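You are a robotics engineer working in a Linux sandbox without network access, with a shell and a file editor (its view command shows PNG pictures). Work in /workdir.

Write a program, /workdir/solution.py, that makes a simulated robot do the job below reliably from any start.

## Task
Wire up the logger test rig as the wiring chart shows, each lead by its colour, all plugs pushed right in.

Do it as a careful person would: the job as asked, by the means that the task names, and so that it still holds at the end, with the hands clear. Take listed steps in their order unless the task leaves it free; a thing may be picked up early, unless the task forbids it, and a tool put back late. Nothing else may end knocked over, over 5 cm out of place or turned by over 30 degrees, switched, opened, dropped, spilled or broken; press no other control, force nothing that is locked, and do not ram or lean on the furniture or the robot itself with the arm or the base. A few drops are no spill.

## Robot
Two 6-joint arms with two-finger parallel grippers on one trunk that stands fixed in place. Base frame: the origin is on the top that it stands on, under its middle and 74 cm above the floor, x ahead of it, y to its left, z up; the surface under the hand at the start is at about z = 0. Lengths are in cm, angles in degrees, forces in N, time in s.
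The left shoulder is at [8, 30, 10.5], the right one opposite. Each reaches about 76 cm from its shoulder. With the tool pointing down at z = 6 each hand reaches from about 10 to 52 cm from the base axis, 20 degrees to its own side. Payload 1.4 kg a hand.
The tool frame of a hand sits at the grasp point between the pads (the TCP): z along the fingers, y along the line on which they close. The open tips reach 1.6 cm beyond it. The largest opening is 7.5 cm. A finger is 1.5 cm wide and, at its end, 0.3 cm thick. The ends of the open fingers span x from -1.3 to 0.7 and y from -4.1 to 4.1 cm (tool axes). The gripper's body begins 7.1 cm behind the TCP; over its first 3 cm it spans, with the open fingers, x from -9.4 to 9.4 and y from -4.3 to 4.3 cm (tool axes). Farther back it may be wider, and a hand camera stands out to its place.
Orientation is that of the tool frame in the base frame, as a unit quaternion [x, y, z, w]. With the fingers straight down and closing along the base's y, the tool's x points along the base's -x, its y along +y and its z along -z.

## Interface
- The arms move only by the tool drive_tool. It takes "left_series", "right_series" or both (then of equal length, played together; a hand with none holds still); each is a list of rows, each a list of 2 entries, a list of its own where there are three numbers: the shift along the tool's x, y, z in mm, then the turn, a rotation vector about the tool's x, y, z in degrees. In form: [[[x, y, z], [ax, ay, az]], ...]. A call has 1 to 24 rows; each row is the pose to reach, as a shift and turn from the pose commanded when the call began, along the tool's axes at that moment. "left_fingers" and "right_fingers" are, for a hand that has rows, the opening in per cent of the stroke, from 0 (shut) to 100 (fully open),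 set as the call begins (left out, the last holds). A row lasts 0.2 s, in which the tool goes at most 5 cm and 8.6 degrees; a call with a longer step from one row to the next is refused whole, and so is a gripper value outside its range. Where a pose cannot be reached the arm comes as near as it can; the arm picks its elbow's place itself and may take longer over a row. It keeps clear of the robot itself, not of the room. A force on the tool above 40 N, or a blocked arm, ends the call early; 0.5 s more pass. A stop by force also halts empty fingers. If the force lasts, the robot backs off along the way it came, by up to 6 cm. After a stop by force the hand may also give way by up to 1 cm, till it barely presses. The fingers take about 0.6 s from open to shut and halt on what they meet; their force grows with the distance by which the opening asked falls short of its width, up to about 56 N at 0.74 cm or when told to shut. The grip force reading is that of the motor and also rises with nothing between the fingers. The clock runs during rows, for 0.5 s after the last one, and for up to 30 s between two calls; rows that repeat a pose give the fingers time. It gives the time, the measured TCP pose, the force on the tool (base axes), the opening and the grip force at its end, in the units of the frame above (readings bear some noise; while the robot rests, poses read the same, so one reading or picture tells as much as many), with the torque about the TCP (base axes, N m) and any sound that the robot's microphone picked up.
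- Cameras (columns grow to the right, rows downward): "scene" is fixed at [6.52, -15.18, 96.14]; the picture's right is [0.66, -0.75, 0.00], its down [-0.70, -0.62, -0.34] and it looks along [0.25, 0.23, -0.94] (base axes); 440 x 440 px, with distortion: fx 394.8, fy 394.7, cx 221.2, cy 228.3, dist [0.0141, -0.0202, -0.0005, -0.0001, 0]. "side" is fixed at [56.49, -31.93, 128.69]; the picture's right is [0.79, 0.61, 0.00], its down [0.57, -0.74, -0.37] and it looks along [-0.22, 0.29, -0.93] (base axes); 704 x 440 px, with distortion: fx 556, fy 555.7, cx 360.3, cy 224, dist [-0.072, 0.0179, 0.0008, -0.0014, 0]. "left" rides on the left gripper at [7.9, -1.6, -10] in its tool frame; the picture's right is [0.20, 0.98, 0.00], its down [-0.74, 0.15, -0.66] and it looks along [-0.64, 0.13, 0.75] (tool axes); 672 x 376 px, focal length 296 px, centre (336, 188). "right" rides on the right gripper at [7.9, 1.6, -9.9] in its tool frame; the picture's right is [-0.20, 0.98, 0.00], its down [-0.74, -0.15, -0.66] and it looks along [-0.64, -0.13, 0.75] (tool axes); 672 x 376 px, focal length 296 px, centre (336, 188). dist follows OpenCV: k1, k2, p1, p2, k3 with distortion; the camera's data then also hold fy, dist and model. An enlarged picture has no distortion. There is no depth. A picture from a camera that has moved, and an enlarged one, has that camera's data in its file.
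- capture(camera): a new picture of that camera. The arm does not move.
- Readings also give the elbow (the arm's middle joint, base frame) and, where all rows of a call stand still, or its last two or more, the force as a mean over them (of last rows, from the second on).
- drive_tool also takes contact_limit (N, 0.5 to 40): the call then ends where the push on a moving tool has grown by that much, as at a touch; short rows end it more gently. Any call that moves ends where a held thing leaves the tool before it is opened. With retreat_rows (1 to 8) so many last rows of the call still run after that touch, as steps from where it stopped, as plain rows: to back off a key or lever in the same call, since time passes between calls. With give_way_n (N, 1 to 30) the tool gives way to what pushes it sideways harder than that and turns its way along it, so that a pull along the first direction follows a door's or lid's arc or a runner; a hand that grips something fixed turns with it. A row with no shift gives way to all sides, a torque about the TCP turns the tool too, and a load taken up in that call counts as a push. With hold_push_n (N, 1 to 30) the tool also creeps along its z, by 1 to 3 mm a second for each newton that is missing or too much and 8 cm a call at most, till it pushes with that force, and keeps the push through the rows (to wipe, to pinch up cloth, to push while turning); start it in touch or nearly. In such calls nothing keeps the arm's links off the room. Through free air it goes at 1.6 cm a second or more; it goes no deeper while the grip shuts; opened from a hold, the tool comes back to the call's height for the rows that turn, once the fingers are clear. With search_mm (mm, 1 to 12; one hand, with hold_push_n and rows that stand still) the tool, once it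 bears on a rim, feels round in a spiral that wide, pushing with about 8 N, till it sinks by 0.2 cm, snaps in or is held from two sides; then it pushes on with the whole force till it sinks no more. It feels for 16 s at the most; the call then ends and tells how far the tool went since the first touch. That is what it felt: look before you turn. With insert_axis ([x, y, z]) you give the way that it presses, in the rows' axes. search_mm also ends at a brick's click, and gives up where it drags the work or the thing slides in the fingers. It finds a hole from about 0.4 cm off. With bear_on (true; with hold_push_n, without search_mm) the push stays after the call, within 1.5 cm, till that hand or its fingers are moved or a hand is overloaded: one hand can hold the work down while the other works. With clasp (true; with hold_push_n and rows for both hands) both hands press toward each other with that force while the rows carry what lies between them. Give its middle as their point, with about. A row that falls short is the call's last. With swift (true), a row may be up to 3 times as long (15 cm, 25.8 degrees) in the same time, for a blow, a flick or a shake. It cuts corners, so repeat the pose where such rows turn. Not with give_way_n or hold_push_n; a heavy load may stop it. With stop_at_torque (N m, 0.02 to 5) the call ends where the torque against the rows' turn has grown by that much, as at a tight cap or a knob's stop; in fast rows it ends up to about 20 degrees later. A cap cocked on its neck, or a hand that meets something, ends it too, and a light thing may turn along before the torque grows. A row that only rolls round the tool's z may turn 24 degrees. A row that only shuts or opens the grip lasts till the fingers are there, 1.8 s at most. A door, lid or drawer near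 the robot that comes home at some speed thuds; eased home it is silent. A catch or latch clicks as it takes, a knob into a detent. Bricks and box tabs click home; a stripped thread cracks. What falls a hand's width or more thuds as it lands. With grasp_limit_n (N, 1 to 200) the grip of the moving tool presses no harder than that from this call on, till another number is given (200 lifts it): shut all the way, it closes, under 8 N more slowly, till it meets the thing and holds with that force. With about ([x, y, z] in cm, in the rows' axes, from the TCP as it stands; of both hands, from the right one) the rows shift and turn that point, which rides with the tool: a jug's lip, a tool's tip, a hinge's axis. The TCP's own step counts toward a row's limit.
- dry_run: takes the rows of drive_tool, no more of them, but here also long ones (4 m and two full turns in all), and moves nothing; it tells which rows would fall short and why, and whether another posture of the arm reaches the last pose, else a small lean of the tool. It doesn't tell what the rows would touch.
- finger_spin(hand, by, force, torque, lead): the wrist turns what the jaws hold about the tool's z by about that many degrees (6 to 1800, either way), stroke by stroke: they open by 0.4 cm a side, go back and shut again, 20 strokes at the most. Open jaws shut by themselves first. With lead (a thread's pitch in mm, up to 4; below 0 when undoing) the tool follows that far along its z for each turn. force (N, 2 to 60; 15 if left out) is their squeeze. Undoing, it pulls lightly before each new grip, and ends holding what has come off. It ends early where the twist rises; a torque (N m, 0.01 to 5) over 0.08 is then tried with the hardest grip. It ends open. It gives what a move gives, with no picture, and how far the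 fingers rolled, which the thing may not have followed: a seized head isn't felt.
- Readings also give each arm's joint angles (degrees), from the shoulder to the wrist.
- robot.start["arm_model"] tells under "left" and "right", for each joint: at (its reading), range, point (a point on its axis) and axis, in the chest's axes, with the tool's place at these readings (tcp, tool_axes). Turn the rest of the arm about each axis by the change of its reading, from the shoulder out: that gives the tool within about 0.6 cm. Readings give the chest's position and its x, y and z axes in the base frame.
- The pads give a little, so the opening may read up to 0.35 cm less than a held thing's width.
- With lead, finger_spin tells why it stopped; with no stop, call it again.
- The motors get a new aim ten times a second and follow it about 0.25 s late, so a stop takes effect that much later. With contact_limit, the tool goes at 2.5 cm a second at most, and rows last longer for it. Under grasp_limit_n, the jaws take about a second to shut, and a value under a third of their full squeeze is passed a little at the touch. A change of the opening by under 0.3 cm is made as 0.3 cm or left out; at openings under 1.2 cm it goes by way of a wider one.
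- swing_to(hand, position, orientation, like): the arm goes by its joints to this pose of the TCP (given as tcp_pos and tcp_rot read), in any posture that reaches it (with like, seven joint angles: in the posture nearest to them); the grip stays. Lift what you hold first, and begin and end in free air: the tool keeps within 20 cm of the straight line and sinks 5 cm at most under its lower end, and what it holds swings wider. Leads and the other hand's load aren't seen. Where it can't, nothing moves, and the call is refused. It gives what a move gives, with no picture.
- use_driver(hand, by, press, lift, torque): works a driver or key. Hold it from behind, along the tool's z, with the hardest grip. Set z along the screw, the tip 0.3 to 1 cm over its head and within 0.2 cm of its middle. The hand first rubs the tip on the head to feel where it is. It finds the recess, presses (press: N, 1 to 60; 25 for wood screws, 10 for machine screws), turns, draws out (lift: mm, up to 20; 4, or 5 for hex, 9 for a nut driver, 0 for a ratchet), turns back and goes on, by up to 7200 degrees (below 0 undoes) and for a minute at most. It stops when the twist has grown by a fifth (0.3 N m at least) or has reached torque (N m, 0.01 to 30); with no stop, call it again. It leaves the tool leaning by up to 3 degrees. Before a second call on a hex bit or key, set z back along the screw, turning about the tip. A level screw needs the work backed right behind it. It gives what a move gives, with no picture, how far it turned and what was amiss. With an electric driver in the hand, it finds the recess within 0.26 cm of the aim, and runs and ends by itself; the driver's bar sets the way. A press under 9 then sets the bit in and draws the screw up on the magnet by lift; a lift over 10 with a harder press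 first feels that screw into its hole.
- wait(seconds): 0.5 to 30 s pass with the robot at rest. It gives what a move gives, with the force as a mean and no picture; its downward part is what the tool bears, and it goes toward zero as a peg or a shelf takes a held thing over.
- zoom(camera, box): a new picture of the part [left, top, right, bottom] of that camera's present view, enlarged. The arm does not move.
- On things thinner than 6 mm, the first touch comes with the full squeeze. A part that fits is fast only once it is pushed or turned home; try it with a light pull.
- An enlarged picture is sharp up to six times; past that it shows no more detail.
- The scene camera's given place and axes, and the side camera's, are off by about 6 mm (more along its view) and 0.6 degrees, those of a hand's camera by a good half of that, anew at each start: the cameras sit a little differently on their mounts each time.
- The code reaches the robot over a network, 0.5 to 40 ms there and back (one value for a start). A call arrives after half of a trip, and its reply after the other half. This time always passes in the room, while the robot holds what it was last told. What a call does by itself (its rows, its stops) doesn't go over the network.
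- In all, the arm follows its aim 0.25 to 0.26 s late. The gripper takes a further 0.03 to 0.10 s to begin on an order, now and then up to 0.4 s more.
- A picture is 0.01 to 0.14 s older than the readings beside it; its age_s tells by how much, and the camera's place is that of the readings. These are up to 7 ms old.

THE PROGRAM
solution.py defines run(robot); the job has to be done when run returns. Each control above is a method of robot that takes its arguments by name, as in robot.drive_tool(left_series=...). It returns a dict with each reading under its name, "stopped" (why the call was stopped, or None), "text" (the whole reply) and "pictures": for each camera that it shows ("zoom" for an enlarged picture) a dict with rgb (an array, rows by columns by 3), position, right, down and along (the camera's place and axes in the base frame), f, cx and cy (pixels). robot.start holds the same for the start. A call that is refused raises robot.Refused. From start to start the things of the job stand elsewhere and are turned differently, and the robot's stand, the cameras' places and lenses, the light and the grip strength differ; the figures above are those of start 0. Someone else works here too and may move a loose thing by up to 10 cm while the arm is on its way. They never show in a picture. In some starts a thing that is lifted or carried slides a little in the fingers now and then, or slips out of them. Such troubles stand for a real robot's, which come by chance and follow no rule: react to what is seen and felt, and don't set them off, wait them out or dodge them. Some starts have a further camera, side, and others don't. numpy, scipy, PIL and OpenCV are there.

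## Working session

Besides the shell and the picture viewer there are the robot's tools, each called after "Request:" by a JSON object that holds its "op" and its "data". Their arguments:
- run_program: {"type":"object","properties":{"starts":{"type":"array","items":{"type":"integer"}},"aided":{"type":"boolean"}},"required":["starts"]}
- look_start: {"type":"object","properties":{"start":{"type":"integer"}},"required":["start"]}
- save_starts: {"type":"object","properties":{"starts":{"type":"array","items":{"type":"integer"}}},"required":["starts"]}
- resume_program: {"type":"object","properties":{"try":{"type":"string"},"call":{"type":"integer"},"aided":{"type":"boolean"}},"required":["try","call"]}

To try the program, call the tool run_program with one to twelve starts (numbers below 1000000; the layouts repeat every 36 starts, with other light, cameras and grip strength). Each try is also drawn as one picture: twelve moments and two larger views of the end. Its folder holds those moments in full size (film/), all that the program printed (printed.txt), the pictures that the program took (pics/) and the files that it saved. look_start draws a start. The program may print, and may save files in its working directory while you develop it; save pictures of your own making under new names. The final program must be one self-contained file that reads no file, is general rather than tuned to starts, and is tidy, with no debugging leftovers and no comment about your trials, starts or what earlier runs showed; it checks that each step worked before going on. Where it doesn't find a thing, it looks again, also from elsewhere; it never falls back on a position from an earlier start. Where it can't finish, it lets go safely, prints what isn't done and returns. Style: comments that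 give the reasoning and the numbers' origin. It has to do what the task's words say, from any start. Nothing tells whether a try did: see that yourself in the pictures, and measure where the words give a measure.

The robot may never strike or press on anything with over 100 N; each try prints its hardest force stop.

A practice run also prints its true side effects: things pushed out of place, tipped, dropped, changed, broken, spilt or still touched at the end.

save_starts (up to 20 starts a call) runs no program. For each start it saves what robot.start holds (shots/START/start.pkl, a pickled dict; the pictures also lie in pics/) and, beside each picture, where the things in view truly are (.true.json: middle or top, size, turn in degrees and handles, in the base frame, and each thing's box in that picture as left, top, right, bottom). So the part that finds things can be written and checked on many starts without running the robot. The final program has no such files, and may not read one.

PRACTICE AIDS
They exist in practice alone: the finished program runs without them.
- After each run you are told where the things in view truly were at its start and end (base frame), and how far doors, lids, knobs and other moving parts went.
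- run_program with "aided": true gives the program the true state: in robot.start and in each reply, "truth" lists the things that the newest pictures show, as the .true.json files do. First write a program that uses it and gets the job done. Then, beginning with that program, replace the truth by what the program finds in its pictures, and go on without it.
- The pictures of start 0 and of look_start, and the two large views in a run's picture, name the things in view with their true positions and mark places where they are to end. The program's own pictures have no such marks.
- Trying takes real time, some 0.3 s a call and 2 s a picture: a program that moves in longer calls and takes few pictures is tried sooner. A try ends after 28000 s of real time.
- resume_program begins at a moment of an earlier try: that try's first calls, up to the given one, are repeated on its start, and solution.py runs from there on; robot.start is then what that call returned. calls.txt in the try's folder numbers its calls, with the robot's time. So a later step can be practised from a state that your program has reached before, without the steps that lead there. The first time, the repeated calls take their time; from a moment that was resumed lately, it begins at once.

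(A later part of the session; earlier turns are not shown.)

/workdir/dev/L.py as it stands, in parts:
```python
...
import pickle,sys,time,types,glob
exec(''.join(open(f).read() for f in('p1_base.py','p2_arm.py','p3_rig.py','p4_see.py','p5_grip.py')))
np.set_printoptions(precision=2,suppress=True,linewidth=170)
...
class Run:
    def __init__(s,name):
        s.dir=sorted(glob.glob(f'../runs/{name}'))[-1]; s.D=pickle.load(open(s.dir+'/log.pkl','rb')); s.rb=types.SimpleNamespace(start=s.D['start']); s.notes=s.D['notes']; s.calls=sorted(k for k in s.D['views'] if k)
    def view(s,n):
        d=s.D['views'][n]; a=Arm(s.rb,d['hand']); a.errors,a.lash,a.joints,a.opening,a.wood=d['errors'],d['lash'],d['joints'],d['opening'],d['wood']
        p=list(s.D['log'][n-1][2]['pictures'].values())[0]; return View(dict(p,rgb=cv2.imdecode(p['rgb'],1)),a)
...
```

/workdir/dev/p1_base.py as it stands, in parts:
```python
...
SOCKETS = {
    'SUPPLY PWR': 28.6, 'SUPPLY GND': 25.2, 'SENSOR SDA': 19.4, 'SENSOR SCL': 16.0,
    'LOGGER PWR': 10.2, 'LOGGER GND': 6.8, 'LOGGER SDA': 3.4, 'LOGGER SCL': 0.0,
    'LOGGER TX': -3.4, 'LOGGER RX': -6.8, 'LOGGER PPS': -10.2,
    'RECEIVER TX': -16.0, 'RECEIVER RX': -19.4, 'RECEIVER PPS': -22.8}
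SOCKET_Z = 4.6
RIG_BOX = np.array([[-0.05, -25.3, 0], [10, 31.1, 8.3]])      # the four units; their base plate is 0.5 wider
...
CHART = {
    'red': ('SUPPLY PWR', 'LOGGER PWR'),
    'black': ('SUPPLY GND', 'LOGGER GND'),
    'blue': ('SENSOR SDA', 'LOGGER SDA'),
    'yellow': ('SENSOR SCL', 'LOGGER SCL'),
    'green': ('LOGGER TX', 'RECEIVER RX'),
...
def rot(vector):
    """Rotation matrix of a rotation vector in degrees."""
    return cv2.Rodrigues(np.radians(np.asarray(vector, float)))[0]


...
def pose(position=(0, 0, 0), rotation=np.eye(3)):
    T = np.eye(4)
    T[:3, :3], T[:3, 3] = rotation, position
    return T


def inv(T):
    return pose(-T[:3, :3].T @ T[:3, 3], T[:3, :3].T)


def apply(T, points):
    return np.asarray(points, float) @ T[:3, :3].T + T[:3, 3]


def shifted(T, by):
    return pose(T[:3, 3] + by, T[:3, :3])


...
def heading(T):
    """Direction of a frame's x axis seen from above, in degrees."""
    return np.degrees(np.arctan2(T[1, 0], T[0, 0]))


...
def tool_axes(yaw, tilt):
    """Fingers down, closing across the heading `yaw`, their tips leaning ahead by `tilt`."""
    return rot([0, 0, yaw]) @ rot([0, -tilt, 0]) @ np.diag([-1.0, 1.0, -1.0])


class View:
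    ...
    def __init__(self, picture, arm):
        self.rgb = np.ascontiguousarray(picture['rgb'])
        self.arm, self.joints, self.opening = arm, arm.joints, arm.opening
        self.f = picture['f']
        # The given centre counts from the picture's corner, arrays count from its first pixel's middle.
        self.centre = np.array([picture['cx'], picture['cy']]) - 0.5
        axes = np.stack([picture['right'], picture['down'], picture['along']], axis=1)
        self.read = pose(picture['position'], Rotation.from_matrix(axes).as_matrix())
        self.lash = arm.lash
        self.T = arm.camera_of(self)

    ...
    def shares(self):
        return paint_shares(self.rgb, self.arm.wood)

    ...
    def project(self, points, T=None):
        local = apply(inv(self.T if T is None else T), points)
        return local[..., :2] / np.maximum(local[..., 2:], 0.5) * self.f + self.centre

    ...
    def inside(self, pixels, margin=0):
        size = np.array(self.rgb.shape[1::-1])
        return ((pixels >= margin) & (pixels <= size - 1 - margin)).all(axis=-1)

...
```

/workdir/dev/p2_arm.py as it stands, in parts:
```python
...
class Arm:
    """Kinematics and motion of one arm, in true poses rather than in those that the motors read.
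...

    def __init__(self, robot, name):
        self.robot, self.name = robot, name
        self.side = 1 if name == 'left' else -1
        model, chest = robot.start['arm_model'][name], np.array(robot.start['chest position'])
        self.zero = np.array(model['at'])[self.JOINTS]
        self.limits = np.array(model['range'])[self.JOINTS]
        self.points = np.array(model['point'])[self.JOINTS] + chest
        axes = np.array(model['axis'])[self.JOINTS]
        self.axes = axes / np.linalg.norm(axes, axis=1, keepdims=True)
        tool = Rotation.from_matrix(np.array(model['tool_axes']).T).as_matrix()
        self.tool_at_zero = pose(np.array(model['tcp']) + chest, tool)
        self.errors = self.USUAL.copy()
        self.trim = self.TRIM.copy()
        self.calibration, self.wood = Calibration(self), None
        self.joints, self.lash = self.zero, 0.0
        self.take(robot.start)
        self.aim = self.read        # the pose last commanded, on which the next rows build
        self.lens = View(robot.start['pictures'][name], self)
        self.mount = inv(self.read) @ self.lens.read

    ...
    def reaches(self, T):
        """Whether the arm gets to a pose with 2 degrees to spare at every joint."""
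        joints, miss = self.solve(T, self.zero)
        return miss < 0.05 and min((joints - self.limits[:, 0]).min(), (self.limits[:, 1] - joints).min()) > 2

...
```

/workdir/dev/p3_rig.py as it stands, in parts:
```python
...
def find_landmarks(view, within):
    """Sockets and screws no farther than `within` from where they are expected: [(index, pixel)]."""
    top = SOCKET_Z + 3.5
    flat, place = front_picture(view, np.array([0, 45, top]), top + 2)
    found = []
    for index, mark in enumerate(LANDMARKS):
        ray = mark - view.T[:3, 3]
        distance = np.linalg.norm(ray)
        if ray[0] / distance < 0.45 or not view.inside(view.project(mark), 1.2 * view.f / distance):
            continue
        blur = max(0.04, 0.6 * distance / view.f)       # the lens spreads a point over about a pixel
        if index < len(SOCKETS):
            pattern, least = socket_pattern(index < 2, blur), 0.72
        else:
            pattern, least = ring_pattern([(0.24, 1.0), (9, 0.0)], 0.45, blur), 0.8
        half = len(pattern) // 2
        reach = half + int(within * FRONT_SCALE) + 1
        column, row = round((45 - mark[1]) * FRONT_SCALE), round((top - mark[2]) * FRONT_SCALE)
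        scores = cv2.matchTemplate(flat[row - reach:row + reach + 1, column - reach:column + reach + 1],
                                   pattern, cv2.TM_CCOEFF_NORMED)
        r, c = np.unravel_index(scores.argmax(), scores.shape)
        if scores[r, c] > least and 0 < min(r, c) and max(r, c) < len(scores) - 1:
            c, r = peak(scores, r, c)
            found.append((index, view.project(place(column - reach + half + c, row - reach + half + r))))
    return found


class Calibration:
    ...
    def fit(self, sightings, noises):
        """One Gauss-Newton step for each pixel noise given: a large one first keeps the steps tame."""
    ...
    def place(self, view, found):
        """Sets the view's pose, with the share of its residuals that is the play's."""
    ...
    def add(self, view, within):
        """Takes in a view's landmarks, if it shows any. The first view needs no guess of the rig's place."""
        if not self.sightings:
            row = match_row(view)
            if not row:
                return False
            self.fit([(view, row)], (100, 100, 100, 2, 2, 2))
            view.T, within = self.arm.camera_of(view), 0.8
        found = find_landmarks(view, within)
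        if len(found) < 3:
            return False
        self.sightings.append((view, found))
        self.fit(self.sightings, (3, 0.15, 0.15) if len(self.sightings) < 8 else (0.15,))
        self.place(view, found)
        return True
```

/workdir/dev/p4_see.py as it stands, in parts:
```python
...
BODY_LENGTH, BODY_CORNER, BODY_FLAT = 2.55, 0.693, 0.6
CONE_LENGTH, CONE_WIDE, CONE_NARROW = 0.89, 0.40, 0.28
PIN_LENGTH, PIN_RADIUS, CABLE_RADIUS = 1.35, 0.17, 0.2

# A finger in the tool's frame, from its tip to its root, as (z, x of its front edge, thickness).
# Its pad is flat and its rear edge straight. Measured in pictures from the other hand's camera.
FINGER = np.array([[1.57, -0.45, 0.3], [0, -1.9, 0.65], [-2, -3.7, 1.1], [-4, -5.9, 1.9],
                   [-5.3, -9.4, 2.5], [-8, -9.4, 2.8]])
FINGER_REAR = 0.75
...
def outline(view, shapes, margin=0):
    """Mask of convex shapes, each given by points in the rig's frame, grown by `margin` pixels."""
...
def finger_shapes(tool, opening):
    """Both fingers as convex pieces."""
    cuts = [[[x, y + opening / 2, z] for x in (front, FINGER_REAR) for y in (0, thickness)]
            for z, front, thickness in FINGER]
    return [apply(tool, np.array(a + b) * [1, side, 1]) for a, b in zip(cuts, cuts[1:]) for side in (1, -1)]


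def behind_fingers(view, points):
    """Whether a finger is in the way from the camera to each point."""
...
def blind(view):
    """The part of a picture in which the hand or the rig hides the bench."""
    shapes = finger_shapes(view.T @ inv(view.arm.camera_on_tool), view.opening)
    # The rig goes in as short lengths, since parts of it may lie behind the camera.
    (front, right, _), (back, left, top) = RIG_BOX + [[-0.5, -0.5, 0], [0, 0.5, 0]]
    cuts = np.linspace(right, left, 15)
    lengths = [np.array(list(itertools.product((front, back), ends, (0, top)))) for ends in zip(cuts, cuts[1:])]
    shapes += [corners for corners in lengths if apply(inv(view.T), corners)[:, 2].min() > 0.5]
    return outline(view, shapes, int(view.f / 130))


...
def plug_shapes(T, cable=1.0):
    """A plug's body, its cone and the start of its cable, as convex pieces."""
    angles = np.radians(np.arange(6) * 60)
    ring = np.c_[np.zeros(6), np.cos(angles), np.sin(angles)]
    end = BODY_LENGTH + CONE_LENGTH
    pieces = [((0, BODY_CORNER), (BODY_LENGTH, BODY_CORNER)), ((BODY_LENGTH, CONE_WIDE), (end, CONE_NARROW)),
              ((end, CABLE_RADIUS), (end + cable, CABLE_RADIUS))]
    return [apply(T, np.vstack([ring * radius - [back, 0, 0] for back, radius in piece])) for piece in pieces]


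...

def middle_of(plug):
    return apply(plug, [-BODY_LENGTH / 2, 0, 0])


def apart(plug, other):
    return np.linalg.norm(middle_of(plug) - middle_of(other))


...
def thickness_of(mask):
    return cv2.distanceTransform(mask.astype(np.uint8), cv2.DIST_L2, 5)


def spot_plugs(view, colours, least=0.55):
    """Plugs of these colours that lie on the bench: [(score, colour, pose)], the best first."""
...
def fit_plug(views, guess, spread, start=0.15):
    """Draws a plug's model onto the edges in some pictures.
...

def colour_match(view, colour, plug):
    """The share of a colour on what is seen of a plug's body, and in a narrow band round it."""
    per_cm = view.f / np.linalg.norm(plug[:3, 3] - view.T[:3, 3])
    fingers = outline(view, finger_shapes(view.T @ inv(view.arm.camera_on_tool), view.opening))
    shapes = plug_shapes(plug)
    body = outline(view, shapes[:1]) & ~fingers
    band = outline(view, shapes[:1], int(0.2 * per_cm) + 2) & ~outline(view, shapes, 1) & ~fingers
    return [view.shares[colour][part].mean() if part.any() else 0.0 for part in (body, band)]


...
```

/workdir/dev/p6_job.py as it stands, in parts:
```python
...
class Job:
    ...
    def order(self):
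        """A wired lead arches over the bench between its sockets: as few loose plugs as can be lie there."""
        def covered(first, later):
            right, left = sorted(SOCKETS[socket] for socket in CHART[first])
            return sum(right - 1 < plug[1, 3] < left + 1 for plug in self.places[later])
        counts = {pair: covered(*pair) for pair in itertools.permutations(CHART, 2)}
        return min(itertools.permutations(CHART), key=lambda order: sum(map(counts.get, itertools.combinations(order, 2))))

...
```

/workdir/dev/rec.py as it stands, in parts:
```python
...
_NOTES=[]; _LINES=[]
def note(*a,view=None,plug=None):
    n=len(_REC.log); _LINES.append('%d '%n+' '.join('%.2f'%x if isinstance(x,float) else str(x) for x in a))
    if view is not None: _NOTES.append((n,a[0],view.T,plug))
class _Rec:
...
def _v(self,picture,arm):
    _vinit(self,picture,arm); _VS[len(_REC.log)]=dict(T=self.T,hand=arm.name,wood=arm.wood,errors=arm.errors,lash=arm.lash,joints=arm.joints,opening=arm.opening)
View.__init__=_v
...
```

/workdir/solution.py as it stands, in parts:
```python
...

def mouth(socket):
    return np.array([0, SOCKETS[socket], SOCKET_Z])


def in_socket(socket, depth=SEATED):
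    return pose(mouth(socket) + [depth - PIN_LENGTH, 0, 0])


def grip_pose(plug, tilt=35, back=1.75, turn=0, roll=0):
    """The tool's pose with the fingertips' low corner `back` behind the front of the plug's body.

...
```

View /workdir/dev/v/a.png

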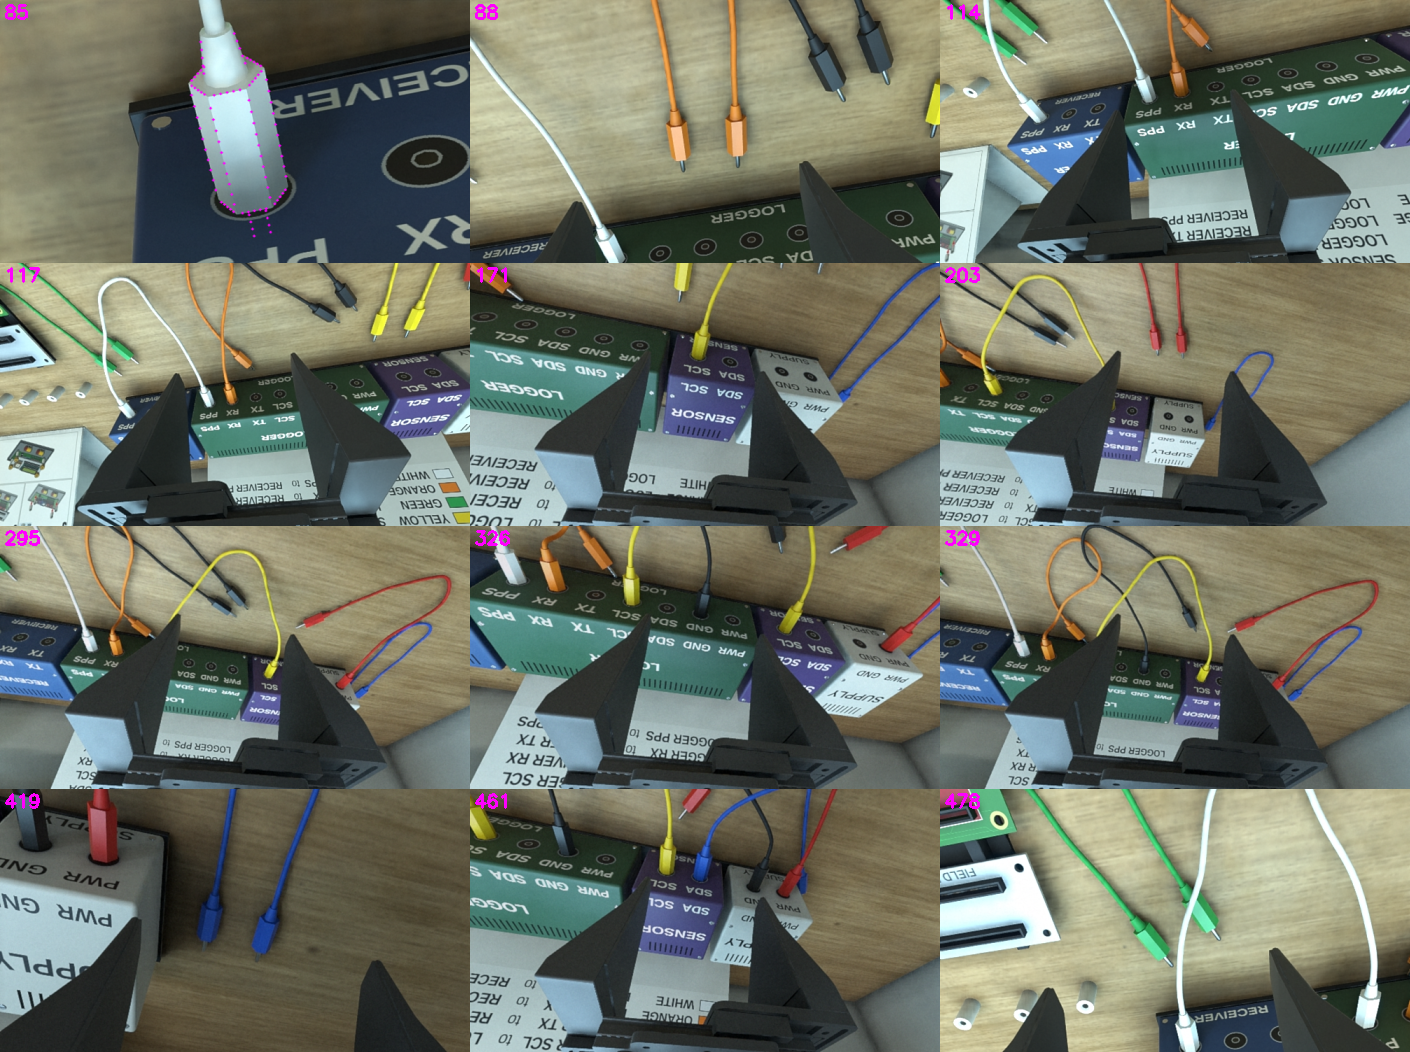

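```bash
cd /workdir/dev; mkdir -p old/c4; cp p?_*.py old/c4/
python3 - <<'E'
import re
s=open('p4_see.py').read()
# pin as a further piece
s=s.replace('''    """A plug's body, its cone and the start of its cable, as convex pieces."""''','''    """A plug's body, its cone, the start of its cable and its pin, as convex pieces."""''')
s=s.replace('''              ((end, CABLE_RADIUS), (end + cable, CABLE_RADIUS))]''','''              ((end, CABLE_RADIUS), (end + cable, CABLE_RADIUS)), ((0, PIN_RADIUS), (-PIN_LENGTH, PIN_RADIUS))]''')
s=s.replace('''    """The part of a picture in which the hand or the rig hides the bench."""
    shapes = finger_shapes(view.T @ inv(view.arm.camera_on_tool), view.opening)
''','''    """The part of a picture in which the hand, the rig or a plug in it hides the bench."""
    shapes = finger_shapes(view.T @ inv(view.arm.camera_on_tool), view.opening)
''')
s=s.replace('''    shapes += [corners for corners in lengths if apply(inv(view.T), corners)[:, 2].min() > 0.5]
''','''    lengths += [shape for socket in view.filled for shape in plug_shapes(in_socket(socket))[:2]]
    shapes += [corners for corners in lengths if apply(inv(view.T), corners)[:, 2].min() > 0.5]
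''')
s=s.replace('''def middle_of(plug):''','''def mouth(socket):
    return np.array([0, SOCKETS[socket], SOCKET_Z])


def in_socket(socket, depth=SEATED):
    """Pose of a plug with the tip of its pin this deep in a socket."""
    return pose(mouth(socket) + [depth - PIN_LENGTH, 0, 0])


def middle_of(plug):''')
s=s.replace('''PIN_LENGTH, PIN_RADIUS, CABLE_RADIUS = 1.35, 0.17, 0.2
''','''PIN_LENGTH, PIN_RADIUS, CABLE_RADIUS = 1.35, 0.17, 0.2
SEATED = 1.27       # depth of the pin's tip when the plug's body meets the socket
''')
i=s.index('def colour_match')
s=s[:i]+'''def best_fit(views, guesses, spread):
    """Fits a plug from one guess after the other, till the edges agree as they do only for the truth."""
    best = guesses[0], 0.0
    for guess in guesses:
        best = max(best, fit_plug(views, guess, spread), key=lambda fit: fit[1])
        if best[1] > 0.85:
            break
    return best


def sample(view, image, points):
    """An image's values where a view shows these points; 0 outside it."""
    pixels = view.project(points).astype(np.float32)
    return cv2.remap(image.astype(np.float32), pixels.reshape(1, -1, 2), None, cv2.INTER_LINEAR).reshape(pixels.shape[:-1])


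def colour_share(view, colour, plug):
    """The share of a colour on what a view shows of a plug's body."""
    across = np.cross(plug[:3, 0], view.T[:3, 3] - plug[:3, 3])
    axis = apply(plug, np.outer(np.linspace(0.2, BODY_LENGTH - 0.2, 8), [-1, 0, 0]))
    points = np.vstack([axis + across / np.linalg.norm(across) * aside for aside in (-0.4, 0, 0.4)])
    points = points[~behind_fingers(view, points)]
    return float(sample(view, view.shares[colour], points).mean()) if len(points) else 0.0


def surroundings(view, plug):
    """The share of bare wood in a band 1 cm wide round a plug."""
    per_cm = view.f / np.linalg.norm(plug[:3, 3] - view.T[:3, 3])
    near, far = (outline(view, plug_shapes(plug), int(margin * per_cm)) for margin in (0.25, 1.0))
    band = far & ~near & ~view.blind
    return view.shares['wood'][band].mean() if band.any() else 0.0


def lying_plugs(view, colour):
    """What may be loose plugs of one colour: [(merit, pose)]. One in full view has a merit over 1.2."""
    found = []
    for score, _, guess in spot_plugs(view, [colour], 0.42):
        plug, edges = fit_plug([view], guess, [0.3, 0.3, 0.03, 10, 1, 6])
        if view.inside(view.project(apply(plug, [[-3.5, 0, 0], [0.5, 0, 0]]))).all():
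            found.append((0.5 * score + 0.8 * edges + 0.3 * surroundings(view, plug), plug))
    return found


def distinct(sightings):
    """The best sighting of each plug, the best first."""
    ranked = sorted(sightings, key=lambda sighting: -sighting[0])
    return [(merit, plug) for k, (merit, plug) in enumerate(ranked)
            if all(apart(plug, other) > 1.1 for _, other in ranked[:k])]


def locate(views, colour, near):
    """The pose of the plug that several views show near a guess, and how well its edges agree.

    It may rest on a cable, so each sighting is tried at several heights along its ray.
    """
    fits = []
    for view in views:
        seen = [plug for _, _, plug in spot_plugs(view, [colour], 0.4) if apart(plug, near) < 2.5]
        if not seen:
            continue
        flat, camera = min(seen, key=lambda plug: apart(plug, near)), view.T[:3, 3]
        fits.append(fit_plug(views, flat, [0.3, 0.3, 0.03, 10, 1, 6]))
        if fits[-1][1] > 0.8:
            break
        ray = (camera - middle_of(flat)) / (camera[2] - BODY_FLAT)
        raised = [pose(middle_of(flat) + ray * height, rot([0, 0, heading(flat) + turn]) @ rot([0, pitch, 0]))
                  @ pose([BODY_LENGTH / 2, 0, 0]) for height in np.arange(0.2, 5, 0.3)
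                  for pitch in (-30, -15, 0, 15, 30, 45) for turn in (-12, 0, 12)]
        raised.sort(key=lambda plug: -sum(colour_share(other, colour, plug) for other in views))
        plug, edges = best_fit(views, raised[:6], [0.3, 0.3, 0.3, 30, 10, 8])
        fits.append((plug, edges - 0.05))       # with more freedom anything fits a little better
    return max(fits, key=lambda fit: fit[1], default=(near, 0.0))


def room_in(view, plug):
    """Gives a function that tells how far the rays to points pass from anything but bare bench and the plug."""
    per_cm = view.f / np.linalg.norm(plug[:3, 3] - view.T[:3, 3])
    own = outline(view, plug_shapes(plug, 3.5), int(0.25 * per_cm))
    room = thickness_of((view.shares['wood'] > 0.4) & ~view.blind | own) / per_cm
    return lambda points: np.minimum(sample(view, room, points), 3)


def free_sides(views, tool):
    """How far from a grip's middle the bench is bare where the fingertips come down: along +y and -y.

    What only one view shows there is a cable that passes higher up.
    """
    aside = np.arange(0.95, 2.5, 0.05)
    points = apply(tool, [[[[x, side * y, 1.4] for x in np.arange(-0.8, 0.8, 0.1)] for y in aside] for side in (1, -1)])
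    wood = np.max([sample(view, view.shares['wood'], points) for view in views], axis=0)
    taken = (wood < 0.3).mean(axis=-1) > 0.15
    return np.where(taken.any(axis=1), aside[taken.argmax(axis=1)], aside[-1])
'''
open('p4_see.py','w').write(s)

s=open('p1_base.py').read()
s=s.replace("self.arm, self.joints, self.opening = arm, arm.joints, arm.opening\n","self.arm, self.joints, self.opening, self.filled = arm, arm.joints, arm.opening, set(arm.filled)\n")
open('p1_base.py','w').write(s)
s=open('p2_arm.py').read()
s=s.replace('''    def __init__(self, robot, name):
        self.robot, self.name = robot, name
''','''    def __init__(self, robot, name, filled):
        self.robot, self.name = robot, name
        self.filled = filled        # the job's set of sockets with a plug in them: these look different
''')
open('p2_arm.py','w').write(s)
s=open('p3_rig.py').read()
s=s.replace('''        if index < len(SOCKETS):
            pattern''','''        if index < len(SOCKETS):
            if list(SOCKETS)[index] in view.filled:
                continue
            pattern''')
s=s.replace('''        if len(found) < 3:
            return False''','''        if len(found) < (3 if len(self.sightings) < 6 else 1):
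            return False''')
open('p3_rig.py','w').write(s)
s=open('rec.py').read()
s=s.replace("opening=arm.opening)","opening=arm.opening,filled=set(arm.filled))")
s=s.replace("    if view is not None: _NOTES.append((n,a[0],view.T,plug))","    for v in ([] if view is None else view if isinstance(view,list) else [view]): _NOTES.append((v.n,a[0],v.T,plug))")
s=s.replace("_vinit(self,picture,arm); ","_vinit(self,picture,arm); self.n=len(_REC.log); ")
open('rec.py','w').write(s)
s=open('L.py').read()
s=s.replace("a=Arm(s.rb,d['hand'])","a=Arm(s.rb,d['hand'],d.get('filled',set()))")
open('L.py','w').write(s)
E
cat > p5_grip.py <<'E'


# ---------------------------------------------------------------------------------------------
# Ways to hold a plug
# ---------------------------------------------------------------------------------------------

OPENING = 2.6       # leaves 0.6 beside the plug, and as much beside a neighbour that lies 3 cm off
HELD_WIDTH = 1.22   # what the fingers read with a plug's body between them
PERCH = 1.5         # this far above a grip, the fingertips are just over the plug's top


def grip_pose(plug, tilt=35, back=1.75, turn=0, roll=0):
    """The tool's pose with the fingertips' low corner `back` behind the front of the plug's body.

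    At a tilt of 35 degrees the fingers' front edges stand nearly upright, so they stay clear of the
    rig when the plug is home. The corner goes 0.5 below the plug's axis, 0.1 above the bench.
    """
    pitch = -np.degrees(np.arcsin(plug[2, 0]))
    frame = pose(apply(plug, [-back, 0, 0]),
                 rot([0, 0, heading(plug)]) @ rot([0, pitch, 0]) @ rot([0, 0, turn]) @ rot([roll, 0, 0]))
    corner = apply(frame, [0, 0, BODY_FLAT * abs(np.sin(np.radians(roll))) - 0.5])
    axes = frame[:3, :3] @ tool_axes(0, tilt)
    return pose(corner - axes @ [FINGER_REAR, 0, FINGER[0, 0]], axes)


def above_bench(tool):
    """The same pose, raised if need be till the fingertips' low corner is 0.1 above the bench."""
    corners = apply(tool, [[x, y, FINGER[0, 0]] for x in (FINGER[0, 1], FINGER_REAR) for y in (-BODY_FLAT, BODY_FLAT)])
    return shifted(tool, [0, 0, max(0.1 - corners[:, 2].min(), 0)])


def tool_for(held, plug, roll=0):
    """The tool's pose that lays a held plug along a pose's x axis; the hand is rolled by `roll`."""
    across = held[1, :3]
    return plug @ pose(rotation=rot([roll - np.degrees(np.arctan2(across[2], across[1])), 0, 0])) @ inv(held)


@functools.cache
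def hand_points(opening):
    """Points on the fingers, on the gripper's body and on the camera, in the tool's frame."""
    depth, front, thickness = FINGER[::-1].T
    points = [[x, side * (opening / 2 + y), z] for z in np.linspace(depth[0], depth[-1], 20)
              for x in np.linspace(np.interp(z, depth, front), FINGER_REAR, 7)
              for y in (0, np.interp(z, depth, thickness)) for side in (1, -1)]
    points += itertools.product(np.linspace(-9.4, FINGER_REAR, 7), (-4.3, 0, 4.3), (-7.1, -10))
    points += itertools.product((6.5, 9.4), (-3.5, 3.5), (-9, -11))
    return np.array(points)


def clearance(tools, opening, filled=()):
    """Least distance of the hand, in any of these poses, to the rig, the plugs in it and the bench.

    The fingertips are meant to come down to the bench, and do not count there.
    """
    local = hand_points(opening)
    points = np.vstack([apply(tool, local) for tool in tools])
    outside = np.maximum(RIG_BOX[0] - points, points - RIG_BOX[1])
    outside[:, 2] = points[:, 2] - RIG_BOX[1, 2]
    least = min(outside.max(axis=1).min(), points[np.tile(local[:, 2] < -1, len(tools)), 2].min() - 0.5)
    for socket in filled:
        offsets = points - mouth(socket)
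        offsets[:, 0] -= np.clip(offsets[:, 0], -BODY_LENGTH - CONE_LENGTH + BODY_FLAT, 0)
        least = min(least, np.linalg.norm(offsets, axis=1).min() - BODY_FLAT)
    return least


def grips(tilts, backs, turns, rolls):
    """All mixes of these values, those that stray least from the first of each coming first."""
    mixes = itertools.product(*(enumerate(values) for values in (tilts, backs, turns, rolls)))
    return [[value for _, value in mix] for mix in sorted(mixes, key=lambda mix: sum(rank for rank, _ in mix))]


# Grips with which a plug can go straight into its socket. Then such as only serve to move it to a
# better place: by its body from other sides, or by its cable where it lies under other plugs.
PLUGGING_GRIPS = grips((35, 42), (1.8, 2.1), (0, 15, -15), (0, 10, -10))
MOVING_GRIPS = (grips((20, 35, 0), (1.9, 2.4), (0, 20, -20, 180), (0, 12, -12))
                + grips((20, 35), (4.4, 5.2, 6), (0, 25, -25, 45, -45, 180), (0, 12, -12)))


def socket_roll(arm, held, socket):
    """The least roll of the hand about the pin with which the arm reaches a socket; else None."""
    rolls = (roll for roll in (0, -12, 12, -24, 24)
             if all(arm.reaches(tool_for(held, in_socket(socket, depth), roll)) for depth in (2.5, -2)))
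    return next(rolls, None)


def serves(arm, socket):
    """Whether an arm reaches a socket with a plug in the usual grip."""
    return socket_roll(arm, inv(grip_pose(pose())), socket) is not None


# ---------------------------------------------------------------------------------------------
# Which plug first
# ---------------------------------------------------------------------------------------------

def crowding(x, y, filled):
    """How much plugs in these sockets, and the cables that run back from them, hinder a grip at a place."""
    overhead = sum(max(1 - abs(y - SOCKETS[socket]) / 4, 0) for socket in filled)
    return overhead * np.interp(x, [-14, -6, -3], [0.5, 1.5, 3.5])


def best_opening(plugs, sockets, filled):
    """Which of a lead's two plugs goes into which socket first: (trouble to expect, plug, socket).

    A lead is springy and tends back to a U with its plugs 4 cm apart. So the other plug follows to
    about 5 cm before the rig and at most 8 cm to the side. It should not be pushed or passed over.
    """
    options = []
    for (first, other), (socket, last) in itertools.product(*map(itertools.permutations, (plugs, sockets))):
        side, y = np.sign(other[1, 3] - first[1, 3]), SOCKETS[socket]
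        spread = side * (other[1, 3] - y)
        crossed = side * (SOCKETS[last] - y) < 0
        cost = (0.15 * abs(first[1, 3] - y) + max(3 - spread, 0) + crossed + crowding(*first[:2, 3], filled)
                + crowding(max(other[0, 3], -4.5), y + side * np.clip(spread, -8, 8), filled))
        options.append((cost, first, socket))
    return min(options, key=lambda option: option[0])


def best_order(places):
    """The order of the leads in which the fewest plugs have to be fetched from under other leads."""
    @functools.cache
    def cost(colour, before):
        filled = [socket for other in before for socket in CHART[other]]
        return best_opening(places[colour], CHART[colour], filled)[0] if len(places[colour]) == 2 else 0
    return min(itertools.permutations(CHART),
               key=lambda order: sum(cost(colour, frozenset(order[:k])) for k, colour in enumerate(order)))
E
```

```text
(no output)
```

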